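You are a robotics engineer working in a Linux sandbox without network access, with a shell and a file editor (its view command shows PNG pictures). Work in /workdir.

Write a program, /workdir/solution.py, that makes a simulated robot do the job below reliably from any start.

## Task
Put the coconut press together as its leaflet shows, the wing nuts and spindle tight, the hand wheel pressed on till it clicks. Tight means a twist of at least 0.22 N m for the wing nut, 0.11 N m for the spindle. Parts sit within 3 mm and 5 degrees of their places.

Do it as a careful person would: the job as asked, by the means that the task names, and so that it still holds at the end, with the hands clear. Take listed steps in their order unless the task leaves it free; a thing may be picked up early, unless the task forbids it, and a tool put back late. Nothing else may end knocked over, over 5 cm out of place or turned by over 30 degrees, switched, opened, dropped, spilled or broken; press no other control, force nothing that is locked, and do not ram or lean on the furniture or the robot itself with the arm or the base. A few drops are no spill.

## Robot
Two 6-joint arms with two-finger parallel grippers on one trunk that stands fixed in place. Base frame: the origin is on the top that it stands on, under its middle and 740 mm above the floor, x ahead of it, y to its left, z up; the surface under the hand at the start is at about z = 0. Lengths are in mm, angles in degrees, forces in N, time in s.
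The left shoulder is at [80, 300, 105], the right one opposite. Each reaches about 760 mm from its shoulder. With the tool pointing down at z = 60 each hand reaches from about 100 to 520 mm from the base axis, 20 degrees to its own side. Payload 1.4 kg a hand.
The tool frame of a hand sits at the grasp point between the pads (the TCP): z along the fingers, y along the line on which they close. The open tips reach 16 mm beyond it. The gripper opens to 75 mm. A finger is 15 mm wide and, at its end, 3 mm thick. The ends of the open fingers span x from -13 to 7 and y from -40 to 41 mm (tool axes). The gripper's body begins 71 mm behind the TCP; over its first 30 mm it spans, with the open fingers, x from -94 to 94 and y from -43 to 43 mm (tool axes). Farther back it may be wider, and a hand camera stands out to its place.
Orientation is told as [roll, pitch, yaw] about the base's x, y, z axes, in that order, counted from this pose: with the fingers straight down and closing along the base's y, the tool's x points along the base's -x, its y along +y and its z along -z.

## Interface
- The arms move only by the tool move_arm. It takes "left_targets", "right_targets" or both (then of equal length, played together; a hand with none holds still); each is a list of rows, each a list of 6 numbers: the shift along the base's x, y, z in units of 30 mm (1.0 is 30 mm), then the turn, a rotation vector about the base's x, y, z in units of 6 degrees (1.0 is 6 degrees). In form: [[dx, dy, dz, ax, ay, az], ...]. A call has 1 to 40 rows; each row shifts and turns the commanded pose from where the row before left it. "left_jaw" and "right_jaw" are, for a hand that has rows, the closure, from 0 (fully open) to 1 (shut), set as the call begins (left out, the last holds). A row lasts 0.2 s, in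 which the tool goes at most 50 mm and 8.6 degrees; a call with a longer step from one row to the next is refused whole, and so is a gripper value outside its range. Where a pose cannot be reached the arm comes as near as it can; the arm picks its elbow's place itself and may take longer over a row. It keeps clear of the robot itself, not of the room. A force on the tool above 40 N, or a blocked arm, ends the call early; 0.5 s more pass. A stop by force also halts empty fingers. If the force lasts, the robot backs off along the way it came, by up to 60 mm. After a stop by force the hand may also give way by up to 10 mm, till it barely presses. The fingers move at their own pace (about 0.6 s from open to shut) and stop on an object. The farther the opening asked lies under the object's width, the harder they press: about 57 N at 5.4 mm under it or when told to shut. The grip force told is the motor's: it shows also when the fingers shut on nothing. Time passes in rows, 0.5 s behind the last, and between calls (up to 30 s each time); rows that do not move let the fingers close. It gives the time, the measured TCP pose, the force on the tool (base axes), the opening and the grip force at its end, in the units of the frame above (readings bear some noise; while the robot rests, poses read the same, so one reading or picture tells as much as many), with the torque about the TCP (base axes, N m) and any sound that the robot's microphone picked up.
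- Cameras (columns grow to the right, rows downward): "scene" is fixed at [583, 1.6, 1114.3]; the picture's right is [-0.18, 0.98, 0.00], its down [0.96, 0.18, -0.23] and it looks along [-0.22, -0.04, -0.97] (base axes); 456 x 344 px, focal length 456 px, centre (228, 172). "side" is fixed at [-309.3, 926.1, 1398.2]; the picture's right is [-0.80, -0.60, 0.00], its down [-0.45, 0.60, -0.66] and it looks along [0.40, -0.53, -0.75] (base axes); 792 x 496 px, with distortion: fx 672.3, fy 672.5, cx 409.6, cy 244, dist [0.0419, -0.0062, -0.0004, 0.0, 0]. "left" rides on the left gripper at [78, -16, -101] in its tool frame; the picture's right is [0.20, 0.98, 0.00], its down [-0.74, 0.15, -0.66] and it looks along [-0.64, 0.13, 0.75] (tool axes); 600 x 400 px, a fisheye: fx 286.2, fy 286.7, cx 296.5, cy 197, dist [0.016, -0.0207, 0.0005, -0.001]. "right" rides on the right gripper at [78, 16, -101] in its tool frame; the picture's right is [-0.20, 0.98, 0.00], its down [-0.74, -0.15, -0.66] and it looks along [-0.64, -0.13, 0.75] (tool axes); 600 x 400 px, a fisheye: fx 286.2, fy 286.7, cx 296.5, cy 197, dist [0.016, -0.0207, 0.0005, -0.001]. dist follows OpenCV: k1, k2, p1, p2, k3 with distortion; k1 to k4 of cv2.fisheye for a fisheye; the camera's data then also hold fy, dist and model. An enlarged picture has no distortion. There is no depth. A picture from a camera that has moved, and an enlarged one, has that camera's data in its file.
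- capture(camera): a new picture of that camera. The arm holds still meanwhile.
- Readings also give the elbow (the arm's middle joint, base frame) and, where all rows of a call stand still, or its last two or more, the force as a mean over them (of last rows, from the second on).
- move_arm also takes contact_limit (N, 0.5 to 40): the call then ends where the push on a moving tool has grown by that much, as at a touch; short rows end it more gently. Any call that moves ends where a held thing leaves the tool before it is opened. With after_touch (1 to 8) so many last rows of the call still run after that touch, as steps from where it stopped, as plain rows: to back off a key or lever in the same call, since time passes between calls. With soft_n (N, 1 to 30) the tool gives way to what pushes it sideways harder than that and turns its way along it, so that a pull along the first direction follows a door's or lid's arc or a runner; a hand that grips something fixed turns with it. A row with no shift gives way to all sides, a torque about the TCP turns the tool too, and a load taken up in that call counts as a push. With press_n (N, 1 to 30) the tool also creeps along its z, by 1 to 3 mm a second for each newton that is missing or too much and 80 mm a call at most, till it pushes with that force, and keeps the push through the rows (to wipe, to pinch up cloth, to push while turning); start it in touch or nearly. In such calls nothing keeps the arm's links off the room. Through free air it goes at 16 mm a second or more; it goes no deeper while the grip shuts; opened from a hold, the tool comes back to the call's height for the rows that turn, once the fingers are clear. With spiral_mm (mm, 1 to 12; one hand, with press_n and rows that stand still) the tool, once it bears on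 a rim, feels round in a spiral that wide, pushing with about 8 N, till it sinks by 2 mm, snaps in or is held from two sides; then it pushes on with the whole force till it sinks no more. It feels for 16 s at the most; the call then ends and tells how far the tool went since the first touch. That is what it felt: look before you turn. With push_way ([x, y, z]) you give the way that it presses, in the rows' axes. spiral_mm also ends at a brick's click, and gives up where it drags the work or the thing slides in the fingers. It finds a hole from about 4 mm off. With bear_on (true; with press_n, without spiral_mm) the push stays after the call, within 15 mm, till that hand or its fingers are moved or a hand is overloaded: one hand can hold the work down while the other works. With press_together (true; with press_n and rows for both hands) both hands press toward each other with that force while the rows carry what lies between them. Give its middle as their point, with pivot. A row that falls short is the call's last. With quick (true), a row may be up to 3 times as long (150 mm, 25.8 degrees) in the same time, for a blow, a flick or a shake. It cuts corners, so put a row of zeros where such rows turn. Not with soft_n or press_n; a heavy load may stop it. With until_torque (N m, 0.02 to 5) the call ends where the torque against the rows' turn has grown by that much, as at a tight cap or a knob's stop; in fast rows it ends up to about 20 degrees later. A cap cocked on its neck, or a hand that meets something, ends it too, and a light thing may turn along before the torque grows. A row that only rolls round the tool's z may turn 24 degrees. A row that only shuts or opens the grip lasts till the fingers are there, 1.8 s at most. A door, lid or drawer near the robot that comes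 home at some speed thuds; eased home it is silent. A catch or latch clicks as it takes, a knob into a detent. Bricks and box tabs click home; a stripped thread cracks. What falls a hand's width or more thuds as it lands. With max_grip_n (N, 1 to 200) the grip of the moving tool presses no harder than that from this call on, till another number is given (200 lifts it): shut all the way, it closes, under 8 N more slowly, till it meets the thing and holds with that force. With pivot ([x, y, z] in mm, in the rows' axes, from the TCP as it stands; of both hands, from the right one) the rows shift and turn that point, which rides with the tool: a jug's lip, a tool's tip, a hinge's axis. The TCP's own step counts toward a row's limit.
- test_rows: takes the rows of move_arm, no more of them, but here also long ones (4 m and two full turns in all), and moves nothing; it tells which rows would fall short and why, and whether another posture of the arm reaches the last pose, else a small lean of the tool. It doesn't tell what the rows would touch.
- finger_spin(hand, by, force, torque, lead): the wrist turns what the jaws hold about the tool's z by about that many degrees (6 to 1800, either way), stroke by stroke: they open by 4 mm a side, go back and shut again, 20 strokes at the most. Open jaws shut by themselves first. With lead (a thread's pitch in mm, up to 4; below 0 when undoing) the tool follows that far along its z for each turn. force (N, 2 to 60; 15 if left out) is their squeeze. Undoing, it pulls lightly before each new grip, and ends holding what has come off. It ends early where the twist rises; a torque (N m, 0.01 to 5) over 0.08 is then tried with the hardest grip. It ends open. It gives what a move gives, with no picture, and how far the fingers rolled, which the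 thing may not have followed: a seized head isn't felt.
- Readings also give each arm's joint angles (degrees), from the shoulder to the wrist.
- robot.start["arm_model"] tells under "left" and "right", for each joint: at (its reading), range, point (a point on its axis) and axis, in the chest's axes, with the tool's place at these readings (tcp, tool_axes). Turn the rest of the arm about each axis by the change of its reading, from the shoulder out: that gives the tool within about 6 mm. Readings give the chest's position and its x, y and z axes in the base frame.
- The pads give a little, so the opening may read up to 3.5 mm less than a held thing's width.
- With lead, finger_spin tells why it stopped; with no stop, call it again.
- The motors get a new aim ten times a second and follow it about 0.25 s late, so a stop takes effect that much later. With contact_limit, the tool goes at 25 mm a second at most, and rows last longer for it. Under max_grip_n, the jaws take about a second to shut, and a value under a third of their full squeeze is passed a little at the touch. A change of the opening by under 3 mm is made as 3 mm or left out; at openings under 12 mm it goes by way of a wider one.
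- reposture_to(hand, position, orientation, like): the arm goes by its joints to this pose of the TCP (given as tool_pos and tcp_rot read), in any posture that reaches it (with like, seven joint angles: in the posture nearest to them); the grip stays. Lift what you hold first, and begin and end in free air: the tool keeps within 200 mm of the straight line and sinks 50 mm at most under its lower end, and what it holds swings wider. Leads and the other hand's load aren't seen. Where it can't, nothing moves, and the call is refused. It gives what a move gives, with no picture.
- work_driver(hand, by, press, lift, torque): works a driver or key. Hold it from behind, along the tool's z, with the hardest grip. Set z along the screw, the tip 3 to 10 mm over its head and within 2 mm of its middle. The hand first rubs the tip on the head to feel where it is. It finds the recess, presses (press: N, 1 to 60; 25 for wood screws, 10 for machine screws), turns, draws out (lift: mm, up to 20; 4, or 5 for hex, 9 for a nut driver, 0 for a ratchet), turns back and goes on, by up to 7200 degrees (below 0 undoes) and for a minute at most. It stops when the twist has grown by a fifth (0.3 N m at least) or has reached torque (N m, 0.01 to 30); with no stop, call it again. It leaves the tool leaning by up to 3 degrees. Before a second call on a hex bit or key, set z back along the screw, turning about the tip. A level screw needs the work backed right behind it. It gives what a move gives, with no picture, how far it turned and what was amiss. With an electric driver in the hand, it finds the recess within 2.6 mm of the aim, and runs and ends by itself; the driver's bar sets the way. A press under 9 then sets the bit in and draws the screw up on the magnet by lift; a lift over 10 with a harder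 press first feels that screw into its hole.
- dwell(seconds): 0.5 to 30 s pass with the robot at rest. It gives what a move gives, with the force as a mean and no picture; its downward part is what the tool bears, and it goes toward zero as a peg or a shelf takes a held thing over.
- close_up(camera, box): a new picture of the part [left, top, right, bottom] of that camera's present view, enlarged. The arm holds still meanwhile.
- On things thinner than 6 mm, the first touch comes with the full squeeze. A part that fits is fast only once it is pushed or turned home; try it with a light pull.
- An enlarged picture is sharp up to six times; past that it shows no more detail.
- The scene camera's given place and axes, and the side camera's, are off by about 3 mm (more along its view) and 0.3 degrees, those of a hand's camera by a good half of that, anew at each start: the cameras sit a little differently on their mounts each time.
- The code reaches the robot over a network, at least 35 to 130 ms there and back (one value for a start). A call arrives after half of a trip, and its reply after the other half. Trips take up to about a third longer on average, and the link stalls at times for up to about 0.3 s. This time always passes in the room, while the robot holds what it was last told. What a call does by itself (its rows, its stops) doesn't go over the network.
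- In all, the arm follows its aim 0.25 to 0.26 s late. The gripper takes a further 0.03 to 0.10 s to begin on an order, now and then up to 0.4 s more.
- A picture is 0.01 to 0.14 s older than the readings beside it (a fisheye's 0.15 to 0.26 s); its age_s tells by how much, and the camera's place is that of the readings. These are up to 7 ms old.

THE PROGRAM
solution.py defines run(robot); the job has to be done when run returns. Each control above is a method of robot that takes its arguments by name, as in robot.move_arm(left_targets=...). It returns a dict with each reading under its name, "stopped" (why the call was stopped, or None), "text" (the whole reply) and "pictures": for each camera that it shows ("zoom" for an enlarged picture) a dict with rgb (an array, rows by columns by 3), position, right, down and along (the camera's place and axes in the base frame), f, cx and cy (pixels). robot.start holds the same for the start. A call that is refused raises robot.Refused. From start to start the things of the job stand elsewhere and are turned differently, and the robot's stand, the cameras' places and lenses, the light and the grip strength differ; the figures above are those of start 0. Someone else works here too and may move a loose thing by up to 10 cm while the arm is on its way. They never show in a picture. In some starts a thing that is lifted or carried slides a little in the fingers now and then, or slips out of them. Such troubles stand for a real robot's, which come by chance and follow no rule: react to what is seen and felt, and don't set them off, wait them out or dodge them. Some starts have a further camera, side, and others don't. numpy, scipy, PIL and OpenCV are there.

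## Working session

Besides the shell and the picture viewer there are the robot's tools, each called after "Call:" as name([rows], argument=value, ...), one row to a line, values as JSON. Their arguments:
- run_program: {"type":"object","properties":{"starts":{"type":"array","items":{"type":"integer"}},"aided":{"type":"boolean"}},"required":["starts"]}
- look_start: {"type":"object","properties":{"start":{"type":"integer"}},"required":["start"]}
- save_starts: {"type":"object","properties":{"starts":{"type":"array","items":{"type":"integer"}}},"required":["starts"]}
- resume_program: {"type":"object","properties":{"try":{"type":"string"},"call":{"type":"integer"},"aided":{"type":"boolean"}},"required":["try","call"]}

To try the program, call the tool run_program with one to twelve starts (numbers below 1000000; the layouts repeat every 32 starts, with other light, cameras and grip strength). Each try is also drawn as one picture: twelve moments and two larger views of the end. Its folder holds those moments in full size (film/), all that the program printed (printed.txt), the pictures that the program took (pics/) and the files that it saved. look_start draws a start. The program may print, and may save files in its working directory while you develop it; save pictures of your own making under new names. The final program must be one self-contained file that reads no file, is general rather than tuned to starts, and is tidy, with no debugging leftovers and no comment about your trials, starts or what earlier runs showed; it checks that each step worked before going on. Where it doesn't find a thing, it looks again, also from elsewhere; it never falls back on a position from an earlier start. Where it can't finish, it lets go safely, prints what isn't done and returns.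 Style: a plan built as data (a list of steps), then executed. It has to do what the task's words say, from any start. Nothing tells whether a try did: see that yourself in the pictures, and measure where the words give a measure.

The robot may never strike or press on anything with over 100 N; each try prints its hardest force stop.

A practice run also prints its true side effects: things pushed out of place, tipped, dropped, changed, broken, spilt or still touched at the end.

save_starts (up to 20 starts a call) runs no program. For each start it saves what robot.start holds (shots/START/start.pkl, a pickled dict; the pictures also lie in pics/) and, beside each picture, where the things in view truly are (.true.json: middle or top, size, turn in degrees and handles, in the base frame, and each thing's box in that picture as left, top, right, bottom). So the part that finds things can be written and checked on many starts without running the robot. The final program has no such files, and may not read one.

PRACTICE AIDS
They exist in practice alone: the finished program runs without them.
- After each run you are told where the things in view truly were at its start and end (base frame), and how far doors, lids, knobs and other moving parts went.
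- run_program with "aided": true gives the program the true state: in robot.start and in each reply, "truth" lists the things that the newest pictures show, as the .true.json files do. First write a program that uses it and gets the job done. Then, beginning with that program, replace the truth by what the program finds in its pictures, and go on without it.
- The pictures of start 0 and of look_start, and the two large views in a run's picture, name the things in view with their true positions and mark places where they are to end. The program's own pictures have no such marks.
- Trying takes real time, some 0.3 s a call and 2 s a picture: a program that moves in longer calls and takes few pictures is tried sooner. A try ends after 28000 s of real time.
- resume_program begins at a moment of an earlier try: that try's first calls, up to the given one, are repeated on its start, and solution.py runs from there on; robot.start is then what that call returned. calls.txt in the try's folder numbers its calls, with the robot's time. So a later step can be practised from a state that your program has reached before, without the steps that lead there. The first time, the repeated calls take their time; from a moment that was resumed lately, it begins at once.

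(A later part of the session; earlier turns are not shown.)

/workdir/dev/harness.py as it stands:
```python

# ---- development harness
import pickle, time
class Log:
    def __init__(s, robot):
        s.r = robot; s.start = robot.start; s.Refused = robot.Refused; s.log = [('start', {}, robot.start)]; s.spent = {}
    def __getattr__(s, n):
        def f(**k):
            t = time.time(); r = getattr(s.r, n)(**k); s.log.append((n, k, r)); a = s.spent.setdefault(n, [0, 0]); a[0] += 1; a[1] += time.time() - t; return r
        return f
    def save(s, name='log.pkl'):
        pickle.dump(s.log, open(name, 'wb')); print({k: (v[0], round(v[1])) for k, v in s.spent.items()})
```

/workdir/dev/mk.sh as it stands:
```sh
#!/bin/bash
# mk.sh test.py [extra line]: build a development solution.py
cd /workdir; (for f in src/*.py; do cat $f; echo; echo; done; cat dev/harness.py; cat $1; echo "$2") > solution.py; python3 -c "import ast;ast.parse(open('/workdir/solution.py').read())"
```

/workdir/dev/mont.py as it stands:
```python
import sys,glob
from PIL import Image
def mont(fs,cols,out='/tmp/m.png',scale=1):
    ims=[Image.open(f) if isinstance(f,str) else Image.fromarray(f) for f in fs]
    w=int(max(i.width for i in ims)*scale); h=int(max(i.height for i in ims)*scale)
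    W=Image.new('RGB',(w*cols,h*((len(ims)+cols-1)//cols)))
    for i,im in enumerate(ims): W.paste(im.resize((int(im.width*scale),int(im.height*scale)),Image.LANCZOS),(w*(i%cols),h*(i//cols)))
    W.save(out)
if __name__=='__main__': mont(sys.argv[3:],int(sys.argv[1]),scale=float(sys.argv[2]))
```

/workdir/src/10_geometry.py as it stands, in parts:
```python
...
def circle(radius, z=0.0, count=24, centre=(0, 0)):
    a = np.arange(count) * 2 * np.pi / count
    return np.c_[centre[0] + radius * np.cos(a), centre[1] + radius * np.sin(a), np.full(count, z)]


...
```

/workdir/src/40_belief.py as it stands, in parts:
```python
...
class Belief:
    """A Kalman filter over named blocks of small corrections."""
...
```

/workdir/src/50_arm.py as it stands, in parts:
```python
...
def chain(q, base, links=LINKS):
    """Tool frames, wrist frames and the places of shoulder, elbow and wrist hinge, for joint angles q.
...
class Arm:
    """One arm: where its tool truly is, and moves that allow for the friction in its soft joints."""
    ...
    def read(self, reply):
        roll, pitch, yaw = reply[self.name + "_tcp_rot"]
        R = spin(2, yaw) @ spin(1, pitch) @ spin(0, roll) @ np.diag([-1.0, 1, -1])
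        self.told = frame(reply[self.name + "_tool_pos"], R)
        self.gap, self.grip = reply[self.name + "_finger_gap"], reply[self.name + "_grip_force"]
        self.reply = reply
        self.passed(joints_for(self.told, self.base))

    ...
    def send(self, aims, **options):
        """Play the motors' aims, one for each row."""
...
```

```bash
cd /workdir; ls runs/*/pics | grep -c png; for d in runs/00[3-8]*; do echo $d; ls $d/pics | grep png | tr '\n' ' '; echo; done; cat runs/012_start0/calls.txt | head -30; ls pics
```

```text
231
runs/003_start0
000_left.png 000_right.png 000_scene.png 000_side.png 001_zoom.png 002_zoom.png 003_zoom.png 004_zoom.png 005_zoom.png 006_zoom.png 
runs/004_start9
000_left.png 000_right.png 000_scene.png 000_side.png 001_zoom.png 002_zoom.png 003_zoom.png 004_zoom.png 005_zoom.png 006_zoom.png 007_zoom.png 008_zoom.png 009_zoom.png 
runs/005_start0
000_left.png 000_right.png 000_scene.png 000_side.png 
runs/006_start3
000_left.png 000_right.png 000_scene.png 000_side.png 
runs/007_start0
000_left.png 000_right.png 000_scene.png 000_side.png 003_left.png 004_zoom.png 008_left.png 009_zoom.png 013_left.png 014_zoom.png 017_left.png 018_zoom.png 023_right.png 024_zoom.png 028_right.png 029_zoom.png 033_right.png 034_zoom.png 037_right.png 038_zoom.png 042_right.png 043_zoom.png 047_right.png 048_zoom.png 051_right.png 052_zoom.png 
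runs/008_start18
000_left.png 000_right.png 000_scene.png 000_side.png 002_zoom.png 003_left.png 004_zoom.png 007_zoom.png 008_left.png 009_zoom.png 011_zoom.png 012_left.png 013_zoom.png 016_zoom.png 017_zoom.png 
1 5.4 s move_arm
2 10.8 s move_arm
3 10.8 s close_up
4 10.9 s close_up
5 11.0 s close_up
6 11.0 s close_up
7 11.1 s close_up
8 11.2 s close_up
9 11.3 s close_up
10 11.4 s close_up
11 11.4 s close_up
12 16.2 s move_arm
13 17.8 s move_arm
14 19.2 s move_arm
15 20.5 s move_arm
16 23.5 s move_arm
17 24.9 s move_arm
18 26.2 s move_arm
19 27.6 s move_arm
20 30.4 s move_arm
21 32.0 s move_arm
22 33.4 s move_arm
23 34.8 s move_arm
24 37.7 s move_arm
25 39.1 s move_arm
26 40.5 s move_arm
27 41.9 s move_arm
28 44.7 s move_arm
29 46.2 s move_arm
30 47.6 s move_arm
```

```bash
cd /workdir; python3 - <<'E'
import pickle,numpy as np
np.set_printoptions(precision=2,suppress=True,linewidth=220)
R=pickle.load(open('runs/012_start0/rec.pkl','rb'))
for h,k,j,dq,e,lead,res in R[:20]:
    print(h,k,j,'err',dq,'aim-q',res)
L=pickle.load(open('runs/012_start0/log.pkl','rb'))
print(L[20][2]['text'])
print(L[0][2]['arm_model'])
E
```

```text
left 0 0 err [ 0.05  0.75  0.17  0.18  0.42 -0.71] aim-q [-0.47  0.99 -0.97  1.09  1.04  0.69]
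left 0 1 err [ 0.05  0.47 -0.72 -0.06  0.31 -0.12] aim-q [-0.5  -1.52 -0.19 -1.38 -0.24  0.6 ]
left 0 2 err [-0.08  0.08  0.3   0.41  0.17 -0.04] aim-q [-0.37 -1.46  0.72  0.74 -0.09  0.6 ]
left 0 3 err [-0.15  0.08  0.24 -0.8   0.34  0.  ] aim-q [ 0.31  1.02 -0.71 -0.72 -0.26  0.56]
left 1 0 err [-0.12 -0.33  0.25 -0.21 -0.23 -0.6 ] aim-q [ 0.39 -1.12  0.51  1.23  1.4  -0.53]
left 1 1 err [-0.01  0.31 -0.15  0.01  0.09 -0.24] aim-q [ 0.36  0.8  -0.54  1.16  1.23  0.92]
left 1 2 err [-0.1  -0.27  0.31 -0.06 -0.19  0.26] aim-q [ 0.45 -1.01  0.31  1.22  0.29  0.59]
left 1 3 err [ 0.01  0.38 -0.06  0.4   0.12  0.03] aim-q [ 0.34  0.57 -0.59  0.76  0.18 -0.74]
left 2 0 err [-0.29  0.22 -0.98  0.36  1.11 -0.15] aim-q [-0.1   0.47  1.39  0.52 -0.87  0.82]
left 2 1 err [-0.01  0.06  0.55 -0.2   0.62  0.21] aim-q [ 0.42 -1.28  0.55 -0.87 -1.16  0.56]
left 2 2 err [ 0.    0.09  0.46 -0.14 -0.14 -0.04] aim-q [ 0.41 -1.3  -0.98  0.81 -0.83 -0.69]
left 2 3 err [-0.17  0.14  0.44 -0.25  0.07 -0.04] aim-q [-0.02 -1.35 -0.96  0.92  0.91  0.67]
left 3 0 err [ 0.37 -0.41 -0.71  0.52  0.43  0.24] aim-q [-0.44  0.94  0.19 -1.45 -1.32 -0.94]
left 3 1 err [-0.03 -0.39  0.03 -0.13 -0.06 -0.5 ] aim-q [-0.3   1.21  0.83 -1.17 -1.12 -0.36]
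left 3 2 err [ 0.12 -0.39  0.12 -0.2   0.12 -0.09] aim-q [0.26 1.21 0.71 0.79 0.74 0.78]
left 3 3 err [-0.13 -0.68  0.19 -0.19 -0.22  0.03] aim-q [ 0.51  1.5  -0.21  0.78  1.09  0.73]
left 4 0 err [ 0.15  0.92  0.83  0.3  -0.13  0.52] aim-q [-0.46 -2.05 -0.86 -1.51  0.99 -1.02]
left 4 1 err [ 0.07  0.32  0.28 -0.19 -0.02  0.08] aim-q [-0.49 -2.09 -0.89 -1.23  0.97 -0.94]
left 4 2 err [-0.06 -0.43  0.09 -0.04 -0.05 -0.27] aim-q [-0.35 -1.57 -0.9   0.61  1.01 -0.65]
left 4 3 err [ 0.08 -0.46 -0.07 -0.07  0.12  0.03] aim-q [-0.49  1.12  0.69  0.64 -1.23  0.63]
time: 30.4
left_tool_pos: [432.4, 299.6, 244.8]
left_tcp_rot: [-0.2, -29.7, -15.0]
left_force: [-1.6, 0.2, -1.5]
left_mean force: [-2.01, 0.72, 0.06]
left_ft_torque: [-0.11, -0.08, 0.03]
left_finger_gap: 74.9
left_grip_force: 0.1
left_joint angles: [-2.0, 10.7, 0.0, 66.8, 74.0, 81.5, -14.9]
left_elbow: [129.0, 302.0, 364.0]
right_tool_pos: [369.2, -294.4, 417.8]
right_tcp_rot: [-179.3, -64.1, -178.8]
right_force: [0.6, -0.2, 2.8]
right_mean force: [1.21, -1.21, 2.86]
right_ft_torque: [-0.1, 0.11, 0.0]
right_finger_gap: 74.9
right_grip_force: 0.0
right_joint angles: [0.0, -46.0, 0.0, 135.1, -25.0, 88.3, 0.5]
right_elbow: [-110.1, -300.1, 288.1]
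left joints allow a turn about the tool's z of: [100.0, -140.0]
chest position: [0.0, 0.0, 105.1]
chest axes: [[1.0, 0.0, 0.0], [0.0, 1.0, 0.0], [0.0, 0.0, 1.0]]
{'left': {'at': [0.52, 24.73, 0.0, 76.46, 79.03, 88.74, 0.88], 'range': [[-148.0, 173.0], [-88.0, 118.0], [0.0, 0.0], [2.0, 175.0], [-88.0, 88.0], [2.0, 178.0], [-118.0, 118.0]], 'point': [[60.0, 300.0, -40.9], [80.0, 299.8, 0.0], [80.0, 299.8, 0.0], [190.5, 298.8, 239.8], [442.4, 296.5, 251.1], [481.6, 296.2, 177.0], [442.0, 295.8, 141.8]], 'axis': [[0.0, 0.0, -1.0], [0.0091, 1.0, 0.0], [0.0, 0.0, 0.0], [0.0091, 1.0, 0.0], [0.0091, 1.0, 0.0], [1.0, -0.0091, -0.0039], [0.0041, 0.0219, 0.9998]], 'slides': [False, False, False, False, False, False, False], 'tcp': [397.5, 292.6, 11.0], 'tool_axes': [[-1.0, -0.0062, 0.0042], [-0.0063, 0.9997, -0.0218], [-0.0041, -0.0219, -0.9998]]}, 'right': {'at': [-41.41, 5.85, 0.0, 99.37, 76.02, 90.19, -40.46], 'range': [[-148.0, 173.0], [-88.0, 118.0], [0.0, 0.0], [2.0, 175.0], [-88.0, 88.0], [2.0, 178.0], [-118.0, 118.0]], 'point': [[60.0, -300.0, -40.9], [75.0, -313.2, 0.0], [75.0, -313.2, 0.0], [95.2, -331.0, 262.7], [284.3, -497.8, 256.2], [312.7, -522.9, 181.4], [282.5, -496.3, 146.9]], 'axis': [[0.0, 0.0, 1.0], [0.6614, 0.75, 0.0], [0.0, 0.0, 0.0], [0.6614, 0.75, 0.0], [0.6614, 0.75, 0.0], [-0.7498, 0.6613, 0.0217], [-0.0185, 0.0118, -0.9998]], 'slides': [False, False, False, False, False, False, False], 'tcp': [236.0, -494.1, 16.8], 'tool_axes': [[-0.9997, 0.0164, 0.0187], [0.0166, 0.9998, 0.0115], [-0.0185, 0.0118, -0.9998]]}}
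```

```bash
cd /workdir; rm -f /tmp/m.png; python3 dev/mont.py 3 0.8 runs/003_start0/pics/00[1-6]_zoom.png; rm -f /tmp/m2.png; python3 -c "
import sys; sys.path.insert(0,'dev')
from mont import mont
import glob
mont(sorted(glob.glob('runs/008_start18/pics/0*_zoom.png'))+['runs/008_start18/pics/003_left.png'],3,'/tmp/m2.png',0.8)"
```

```text
(no output)
```

View /tmp/m.png

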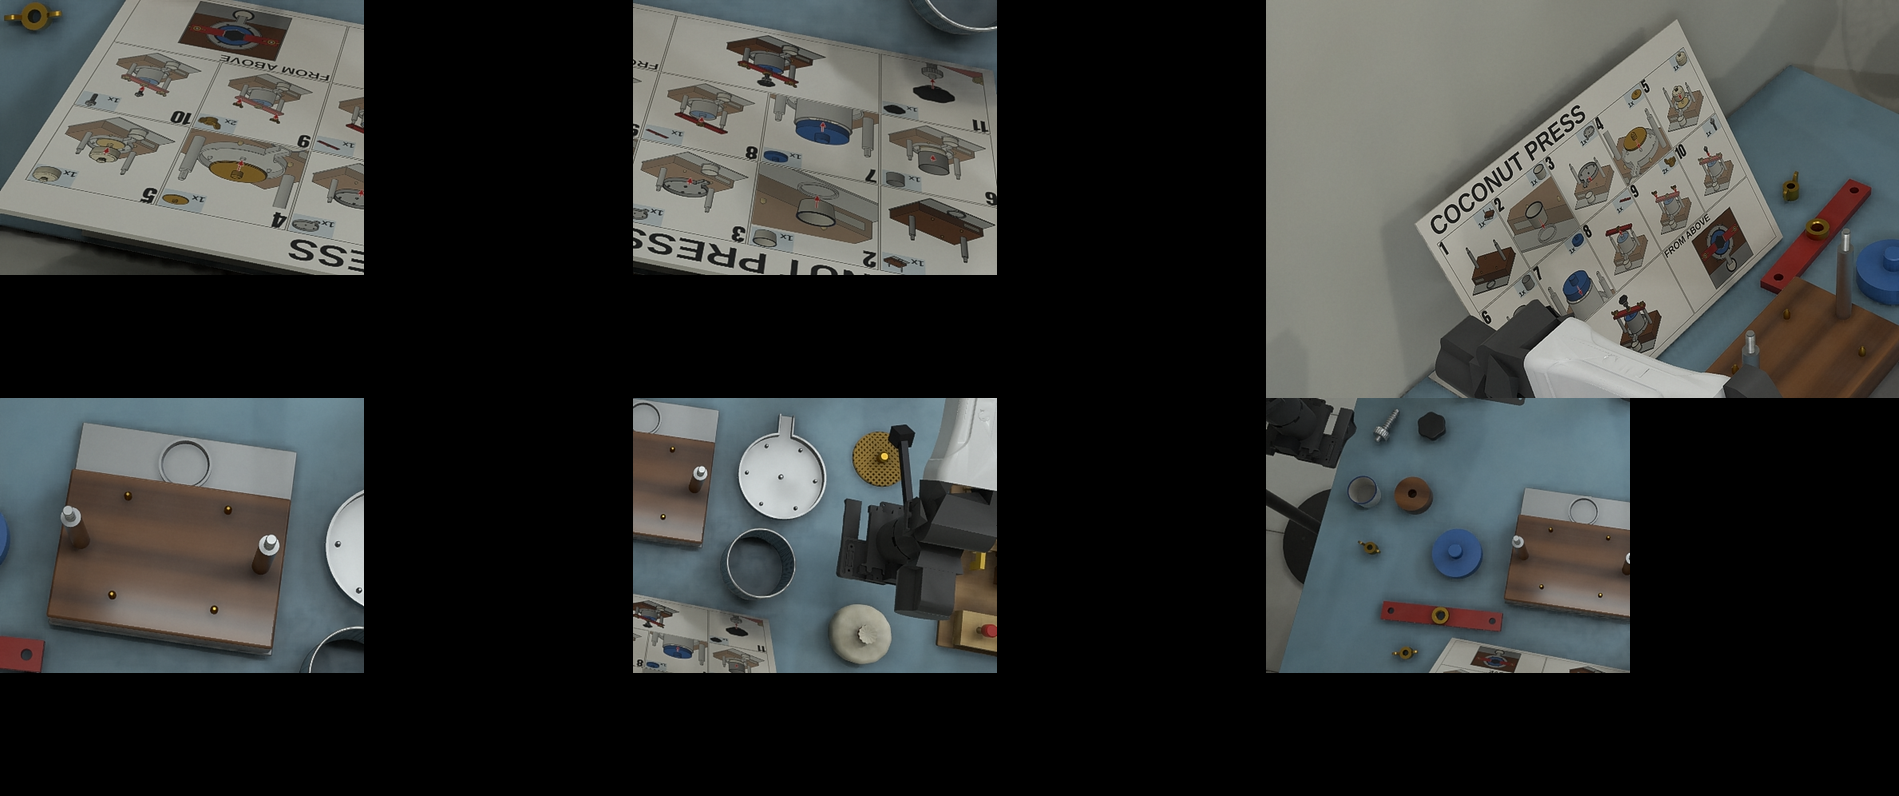

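View /tmp/m2.png

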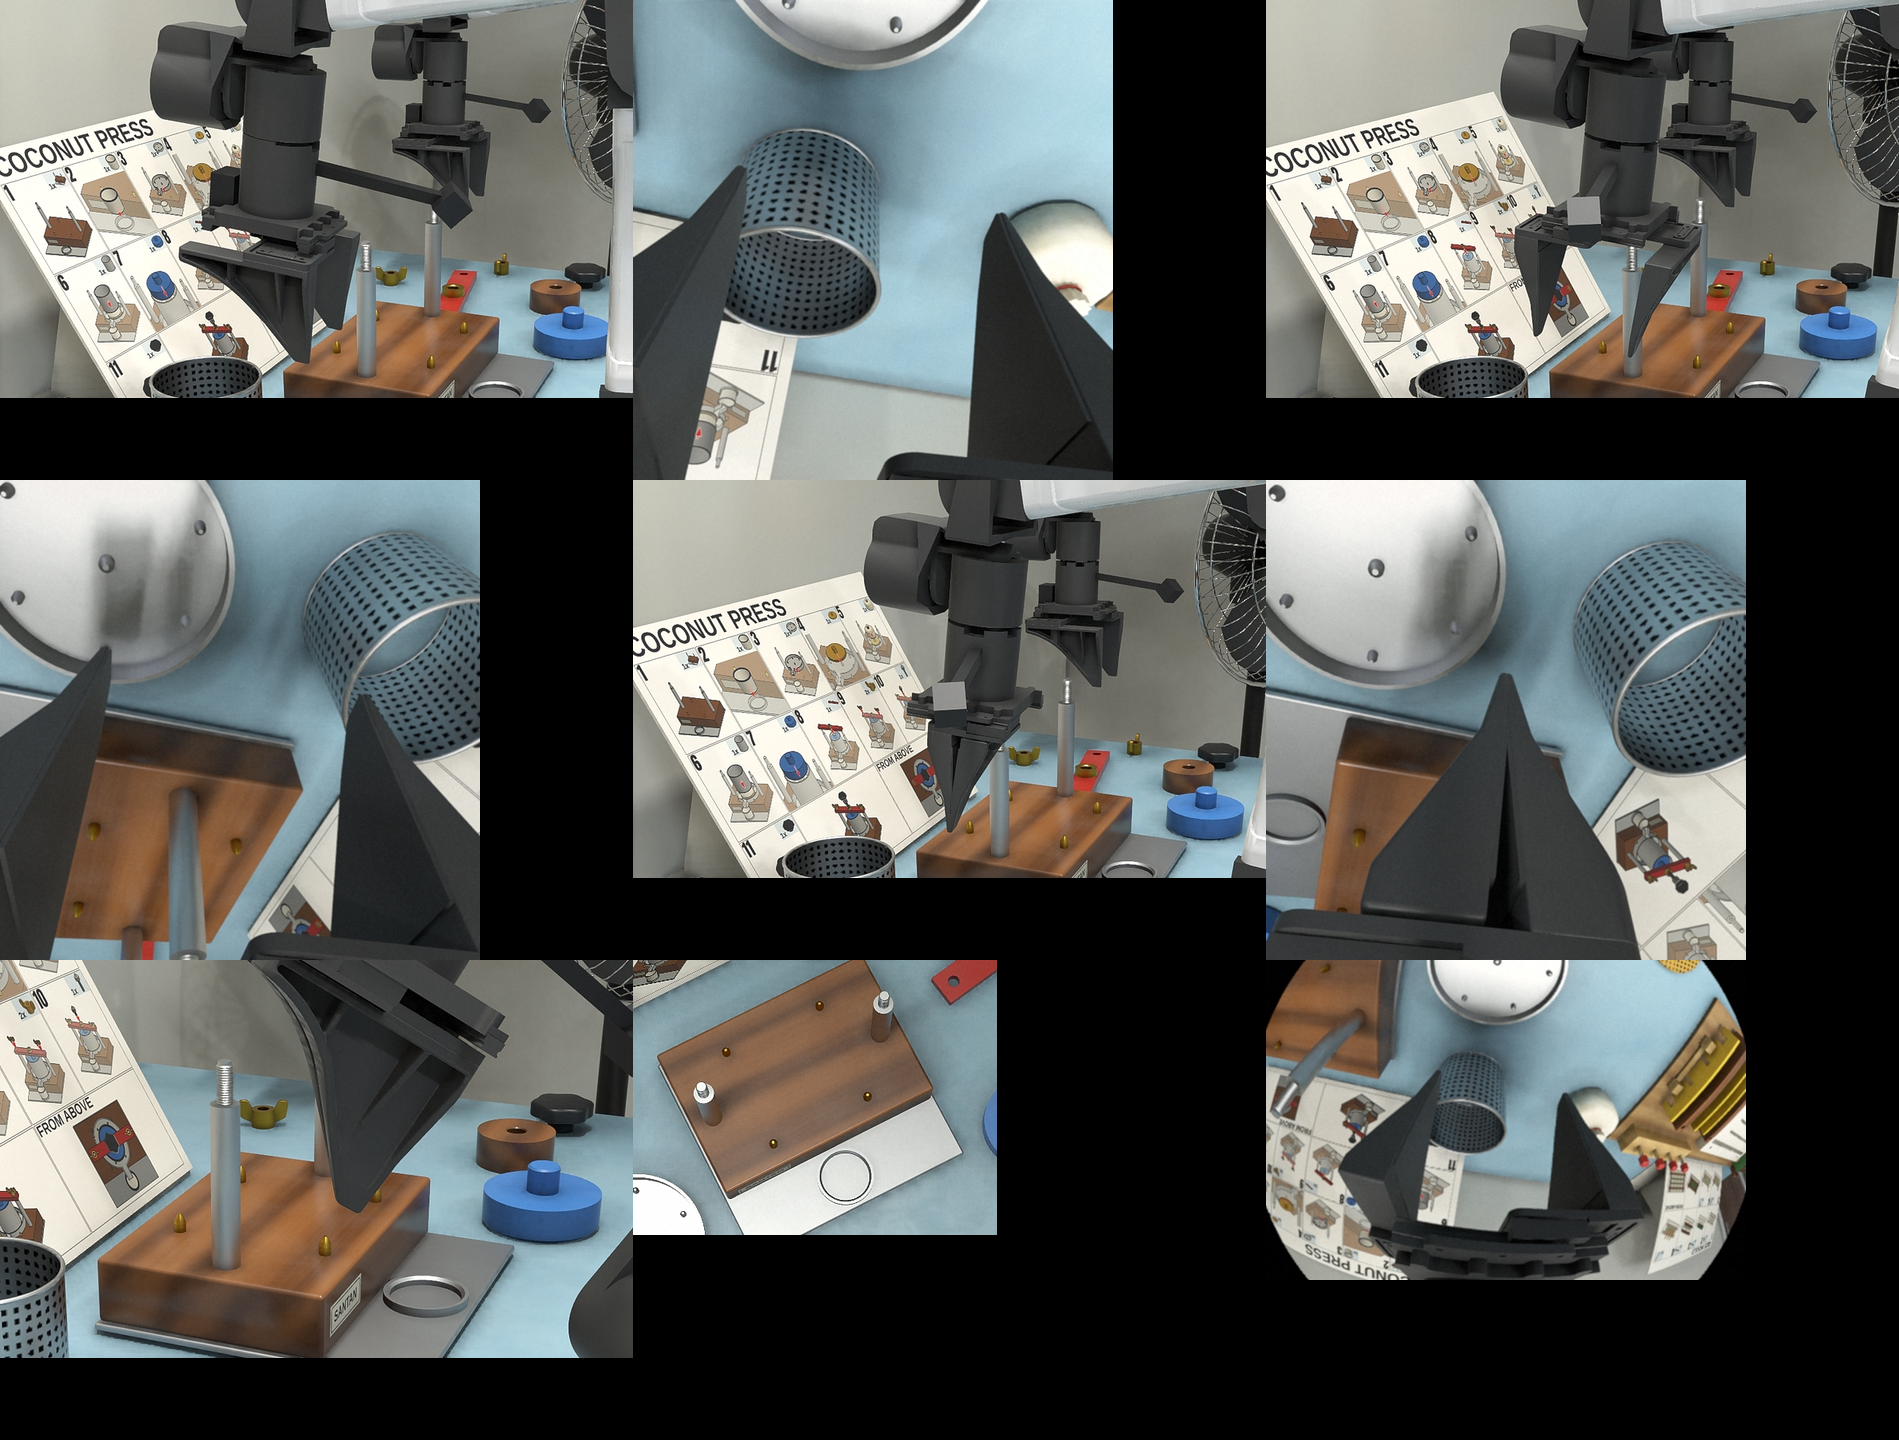

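```bash
cd /workdir; cat > dev/t_fric.py <<'E'
def run(robot):
    rb = Log(robot); B = Belief(); A = {h: Arm(rb, h, B) for h in ('left',)}; rec = []
    try:
        a = A['left']
        for q in ([0, 10, 70, 60, 0, 0], [-10, 35, 45, 55, 10, 30], [10, -5, 115, 45, -10, -30]):
            q = np.array(q, float); a.send([q + 4]); a.send([q, q, q]); rec.append((a.aim.copy(), a.q.copy()))
            step = np.array([.06, .2, .12, .16, .14, .14])
            for sgn, n in ((-1, 10), (1, 32), (-1, 32)):
                for k in range(n):
                    a.send([a.aim + sgn * step]); rec.append((a.aim.copy(), a.q.copy()))
            for k in range(3):
                a.send([a.aim]); rec.append((a.aim.copy(), a.q.copy()))
    finally:
        pickle.dump(rec, open('rec.pkl', 'wb')); rb.save()
E
dev/mk.sh dev/t_fric.py
```

```text
(no output)
```

Call:
run_program(starts=[0])

```text
start 0: the program ran to its end; ended at 196 s after 237 calls; force stops 0; side effects: none; picture: runs/013_start0/film.png
truly, at the start (base frame, mm): press stand middle [360.0, -46.0, 91.0], turned -88.0 degrees; drip pan middle [319.0, 173.0, 10.0], turned -87.0 degrees; sieve disc middle [278.0, 321.0, 11.0], turned 144.0 degrees; pulp bag middle [545.0, 313.0, 33.0], turned -112.0 degrees; press cylinder middle [477.0, 151.0, 44.0], turned -4.0 degrees; piston middle [401.0, -257.0, 23.0], turned -3.0 degrees; crossbar middle [514.0, -261.0, 11.0], turned -85.0 degrees; enamel beaker middle [322.0, -446.0, 19.0], turned 90.0 degrees; wing nut middle [418.0, -414.0, 12.0], turned -105.0 degrees; wing nut middle [588.0, -306.0, 12.0], turned -75.0 degrees; spindle middle [185.0, -444.0, 12.0], turned -134.0 degrees; hand wheel middle [173.0, -358.0, 13.0], turned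 -73.0 degrees; spindle block middle [310.0, -360.0, 14.0], turned 90.0 degrees; cross divider middle [340.0, 466.0, 35.0], turned 0.0 degrees; locking peg middle [510.0, 475.0, 46.0], turned 90.0 degrees; end wall middle [340.0, 508.0, 35.0], turned 0.0 degrees
truly, at the end (base frame, mm): press stand middle [360.0, -46.0, 91.0], turned -88.0 degrees; drip pan middle [319.0, 173.0, 10.0], turned -87.0 degrees; sieve disc middle [278.0, 321.0, 11.0], turned 144.0 degrees; pulp bag middle [545.0, 313.0, 33.0], turned -112.0 degrees; press cylinder middle [477.0, 151.0, 44.0], turned -4.0 degrees; piston middle [401.0, -257.0, 23.0], turned -3.0 degrees; crossbar middle [514.0, -261.0, 11.0], turned -85.0 degrees; enamel beaker middle [322.0, -446.0, 19.0], turned 90.0 degrees; wing nut middle [418.0, -414.0, 12.0], turned -105.0 degrees; wing nut middle [588.0, -306.0, 12.0], turned -75.0 degrees; spindle middle [185.0, -444.0, 12.0], turned -134.0 degrees; hand wheel middle [173.0, -358.0, 13.0], turned -73.0 degrees; cross divider middle [340.0, 466.0, 35.0], turned 0.0 degrees; end wall middle [340.0, 508.0, 35.0], turned 0.0 degrees; locking peg middle [510.0, 475.0, 46.0], turned 90.0 degrees; spindle block middle [310.0, -360.0, 14.0], turned 90.0 degrees
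truly, parts that move: floor fan vanes turns from 0 (shut) to 180 (open) degrees: 0 at the start, 0 to 0 on the way, 0 at the end
{'move_arm': (237, 114)}
```

```bash
cd /workdir; cat > dev/plot.py <<'E'
import numpy as np, cv2
def plots(panels, cols=3, size=(420,260), out='/tmp/m.png'):
    ims=[]
    for title,series in panels:
        im=np.full((size[1],size[0],3),255,np.uint8); P=np.vstack([np.c_[s[0],s[1]] for s in series]); lo,hi=P.min(0),P.max(0); hi=np.where(hi-lo<1e-9,lo+1,hi)
        f=lambda p:((p-lo)/(hi-lo)*[size[0]-60,-(size[1]-50)]+[45,size[1]-25]).round().astype(int)
        if lo[1]<0<hi[1]: cv2.line(im,tuple(f(np.array([lo[0],0]))),tuple(f(np.array([hi[0],0]))),(200,200,200))
        for k,s in enumerate(series):
            c=[(200,0,0),(0,0,220),(0,150,0),(0,140,200),(160,0,160),(90,90,90)][k%6]; p=f(np.c_[s[0],s[1]])
            if len(s)<3: cv2.polylines(im,[p],False,c,1,cv2.LINE_AA)
            for a in p: cv2.circle(im,tuple(a),1,c,-1)
        for t,at in ((title,(50,14)),('%.2f'%hi[1],(0,30)),('%.2f'%lo[1],(0,size[1]-25)),('%.2f'%lo[0],(40,size[1]-6)),('%.2f'%hi[0],(size[0]-60,size[1]-6))): cv2.putText(im,t,at,0,.42,(0,0,0),1,cv2.LINE_AA)
        ims.append(im)
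    while len(ims)%cols: ims.append(ims[0]*0+255)
    cv2.imwrite(out,np.vstack([np.hstack(ims[i:i+cols]) for i in range(0,len(ims),cols)]))
E
rm -f /tmp/m.png; python3 - <<'E'
import sys; sys.path.insert(0,'dev')
from plot import *
import pickle
R=np.array(pickle.load(open('runs/013_start0/rec.pkl','rb'))).reshape(3,-1,2,6)
plots([('joint %d aim-q'%j,[(np.arange(R.shape[1]),r[:,0,j]-r[:,1,j]) for r in R]) for j in range(6)]+[('joint %d q'%j,[(np.arange(R.shape[1]),r[:,1,j]-r[0,0,j]) for r in R]) for j in range(6)],size=(560,300))
E
```

```text
(no output)
```

View /tmp/m.png

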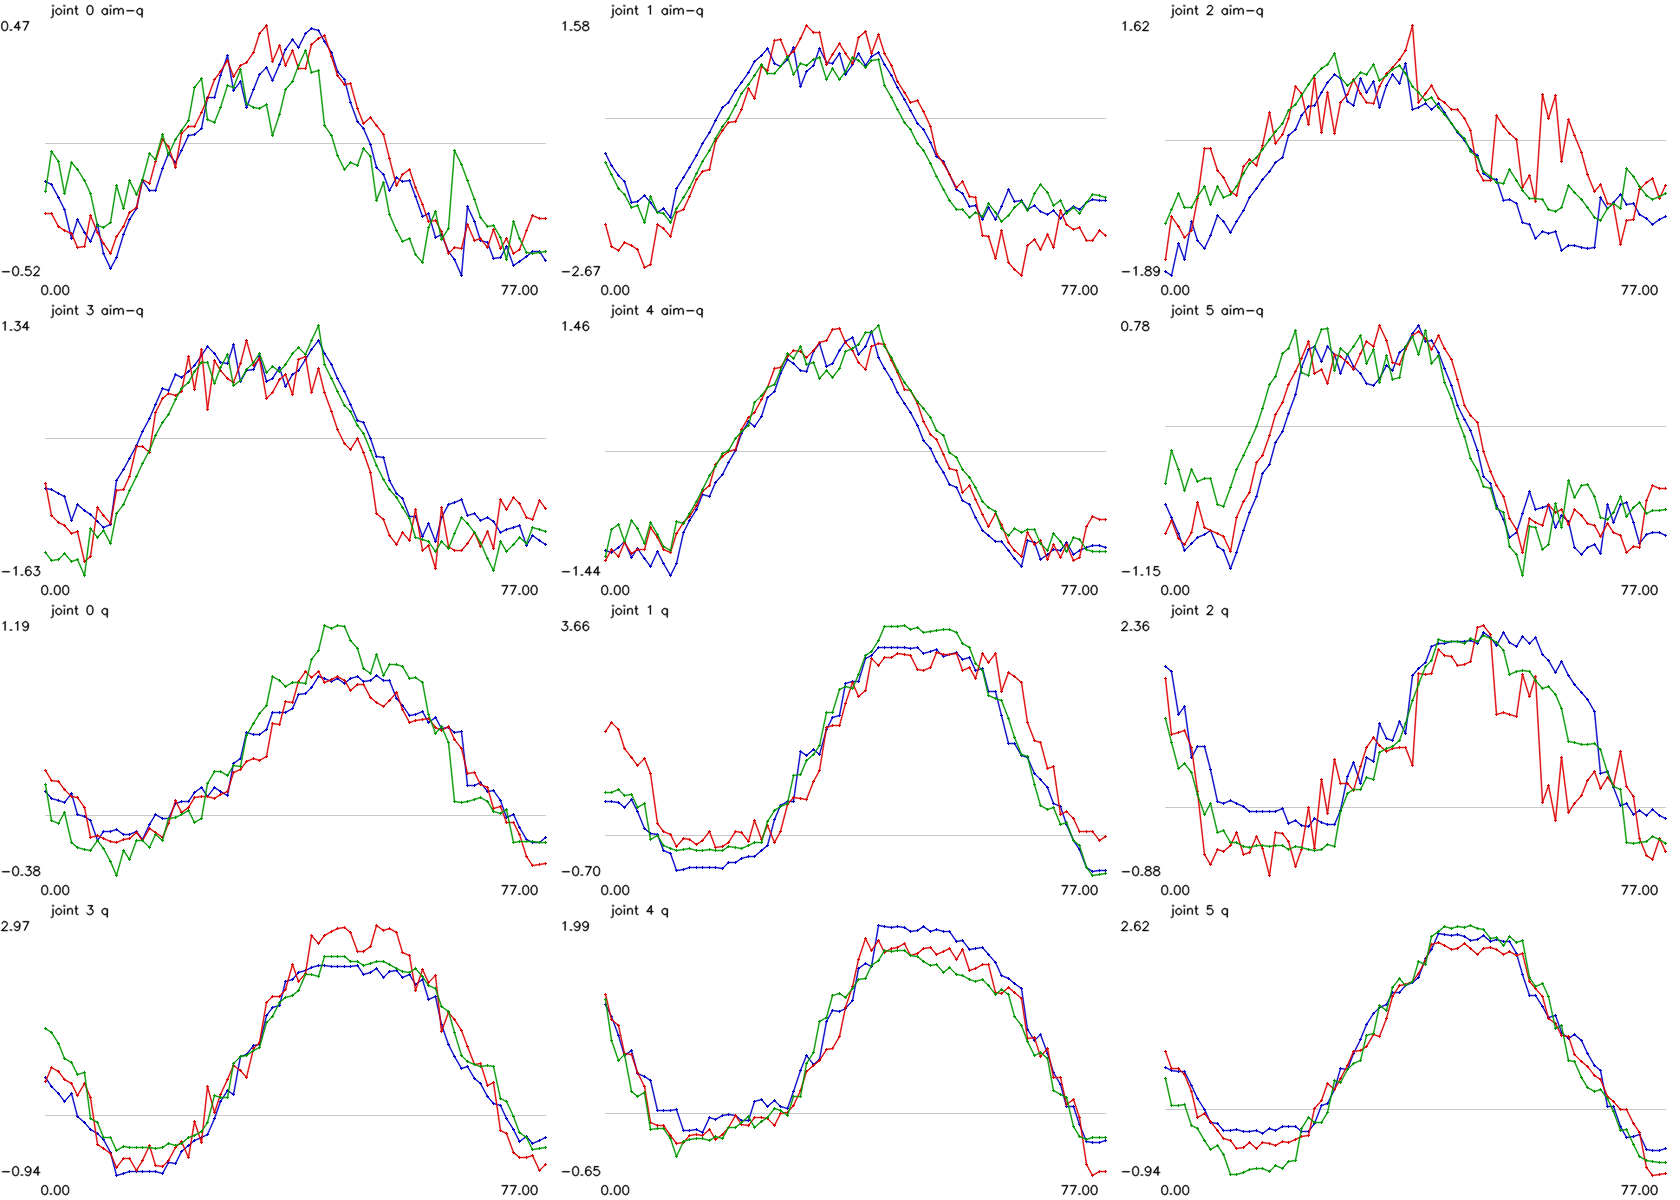

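```bash
cd /workdir; rm -f /tmp/m.png; python3 - <<'E'
import sys; sys.path.insert(0,'dev')
from plot import *
import pickle
for f in ('00_head','10_geometry','50_arm'): exec(open('src/%s.py'%f).read())
np.set_printoptions(precision=2,suppress=True,linewidth=220)
R=np.array(pickle.load(open('runs/013_start0/rec.pkl','rb'))).reshape(3,-1,2,6)
L=pickle.load(open('runs/013_start0/log.pkl','rb'))[1:]
print(len(L))
J=np.array([r['left_joint angles'] for n,k,r in L]).reshape(3,-1,7)[:,1:]
Q=np.stack([-J[...,0],J[...,1],J[...,3],J[...,4],90-J[...,5],J[...,6]],-1)
print((Q-R[:,:,1]).mean(1),(Q-R[:,:,1]).std(1))
base=np.array([60,300,105.1])
P=np.array([r['left_tool_pos'] for n,k,r in L]).reshape(3,-1,3)[:,1:]
F=chain(Q,base)[0][...,:3,3]; print((P-F).mean(1),(P-F).std(1))
print(J[1,40:56]); print(P[1,40:56]); print([r['left_tcp_rot'] for n,k,r in L][120:130])
plots([('joint %d aim-q'%j,[(np.arange(R.shape[1]),r[:,0,j]-q[:,j]) for r,q in zip(R,Q)]) for j in range(6)]+[('joint %d q'%j,[(np.arange(R.shape[1]),q[:,j]-r[0,0,j]) for r,q in zip(R,Q)]) for j in range(6)],size=(500,240))
E
```

```text
237
[[  0.02   0.01  -0.03   0.01   0.    -1.64]
 [  0.    -0.    -0.01   0.     0.01 -61.48]
 [ -0.01   0.    -0.01   0.01  -0.01  58.67]] [[0.03 0.05 0.08 0.07 0.06 2.1 ]
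 [0.03 0.07 0.13 0.09 0.06 2.12]
 [0.04 0.04 0.05 0.05 0.04 2.47]]
[[ -0.04   1.16  -0.11]
 [ 12.92  42.61  -6.3 ]
 [ 10.24 -41.35  -6.55]] [[0.18 1.61 0.3 ]
 [0.24 1.32 0.98]
 [0.66 1.57 0.72]]
[[  9.1  37.5   0.   46.8  57.2  78.3 -32.1]
 [  9.1  38.1   0.   46.7  57.8  78.2 -32.3]
 [  9.1  38.    0.   47.   57.7  78.2 -32.3]
 [  9.1  38.1   0.   47.   57.8  78.2 -32.3]
 [  9.1  38.1   0.   47.   57.8  78.2 -32.3]
 [  9.1  38.1   0.   46.9  57.9  78.2 -32.3]
 [  9.2  38.1   0.   46.9  57.8  78.2 -32.3]
 [  9.2  38.1   0.   46.9  57.9  78.2 -32.3]
 [  9.2  38.    0.   47.2  57.7  78.2 -32.3]
 [  9.2  37.9   0.   47.3  57.6  78.3 -32.3]
 [  9.3  37.9   0.   47.2  57.6  78.3 -32.3]
 [  9.3  38.1   0.   46.4  57.8  78.3 -32.3]
 [  9.3  38.2   0.   46.2  57.9  78.3 -32.2]
 [  9.3  38.1   0.   46.4  57.8  78.3 -32.2]
 [  9.2  38.1   0.   46.3  57.8  78.3 -32.2]
 [  9.3  38.    0.   46.5  57.7  78.3 -32.2]]
[[591.3 203.5 186.5]
 [590.  203.9 180.1]
 [589.6 204.  179.6]
 [589.4 203.7 178.5]
 [589.2 203.8 178.5]
 [589.4 203.9 178.5]
 [589.3 203.6 178.5]
 [589.4 203.3 178.6]
 [589.2 203.6 178.6]
 [589.1 203.5 178.6]
 [589.  202.7 178.8]
 [590.5 202.4 182.1]
 [590.6 202.  182.4]
 [590.6 202.3 182.5]
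 [591.  203.  182.6]
 [590.3 201.8 182.6]]
[[14.3, -37.8, -50.3], [13.6, -36.8, -50.0], [13.5, -36.8, -50.0], [13.4, -36.6, -49.9], [13.3, -36.6, -49.8], [13.3, -36.6, -49.8], [13.3, -36.6, -49.9], [13.4, -36.6, -49.9], [13.4, -36.7, -49.8], [13.4, -36.7, -49.9]]
```

View /tmp/m.png

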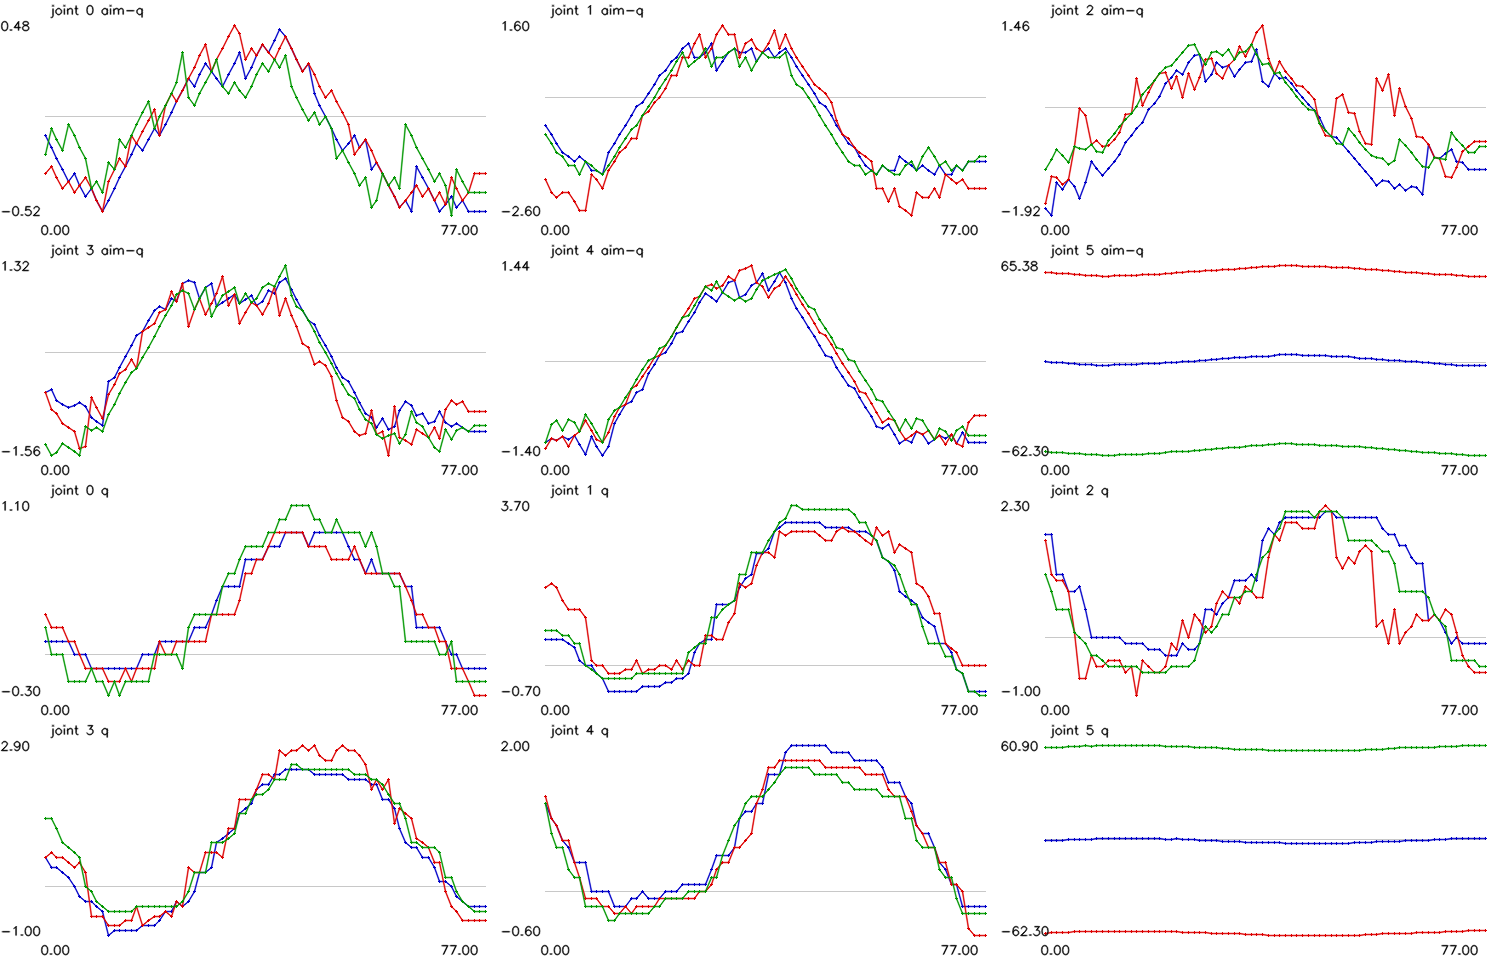

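```bash
cd /workdir
rm -f /tmp/m.png; python3 - <<'E'
import sys,pickle; sys.path.insert(0,'dev')
from mont import mont
mont([pickle.load(open(f'shots/{s}/start.pkl','rb'))['pictures']['scene']['rgb'] for s in range(1,32,2)],4)
E
```

```text
(no output)
```

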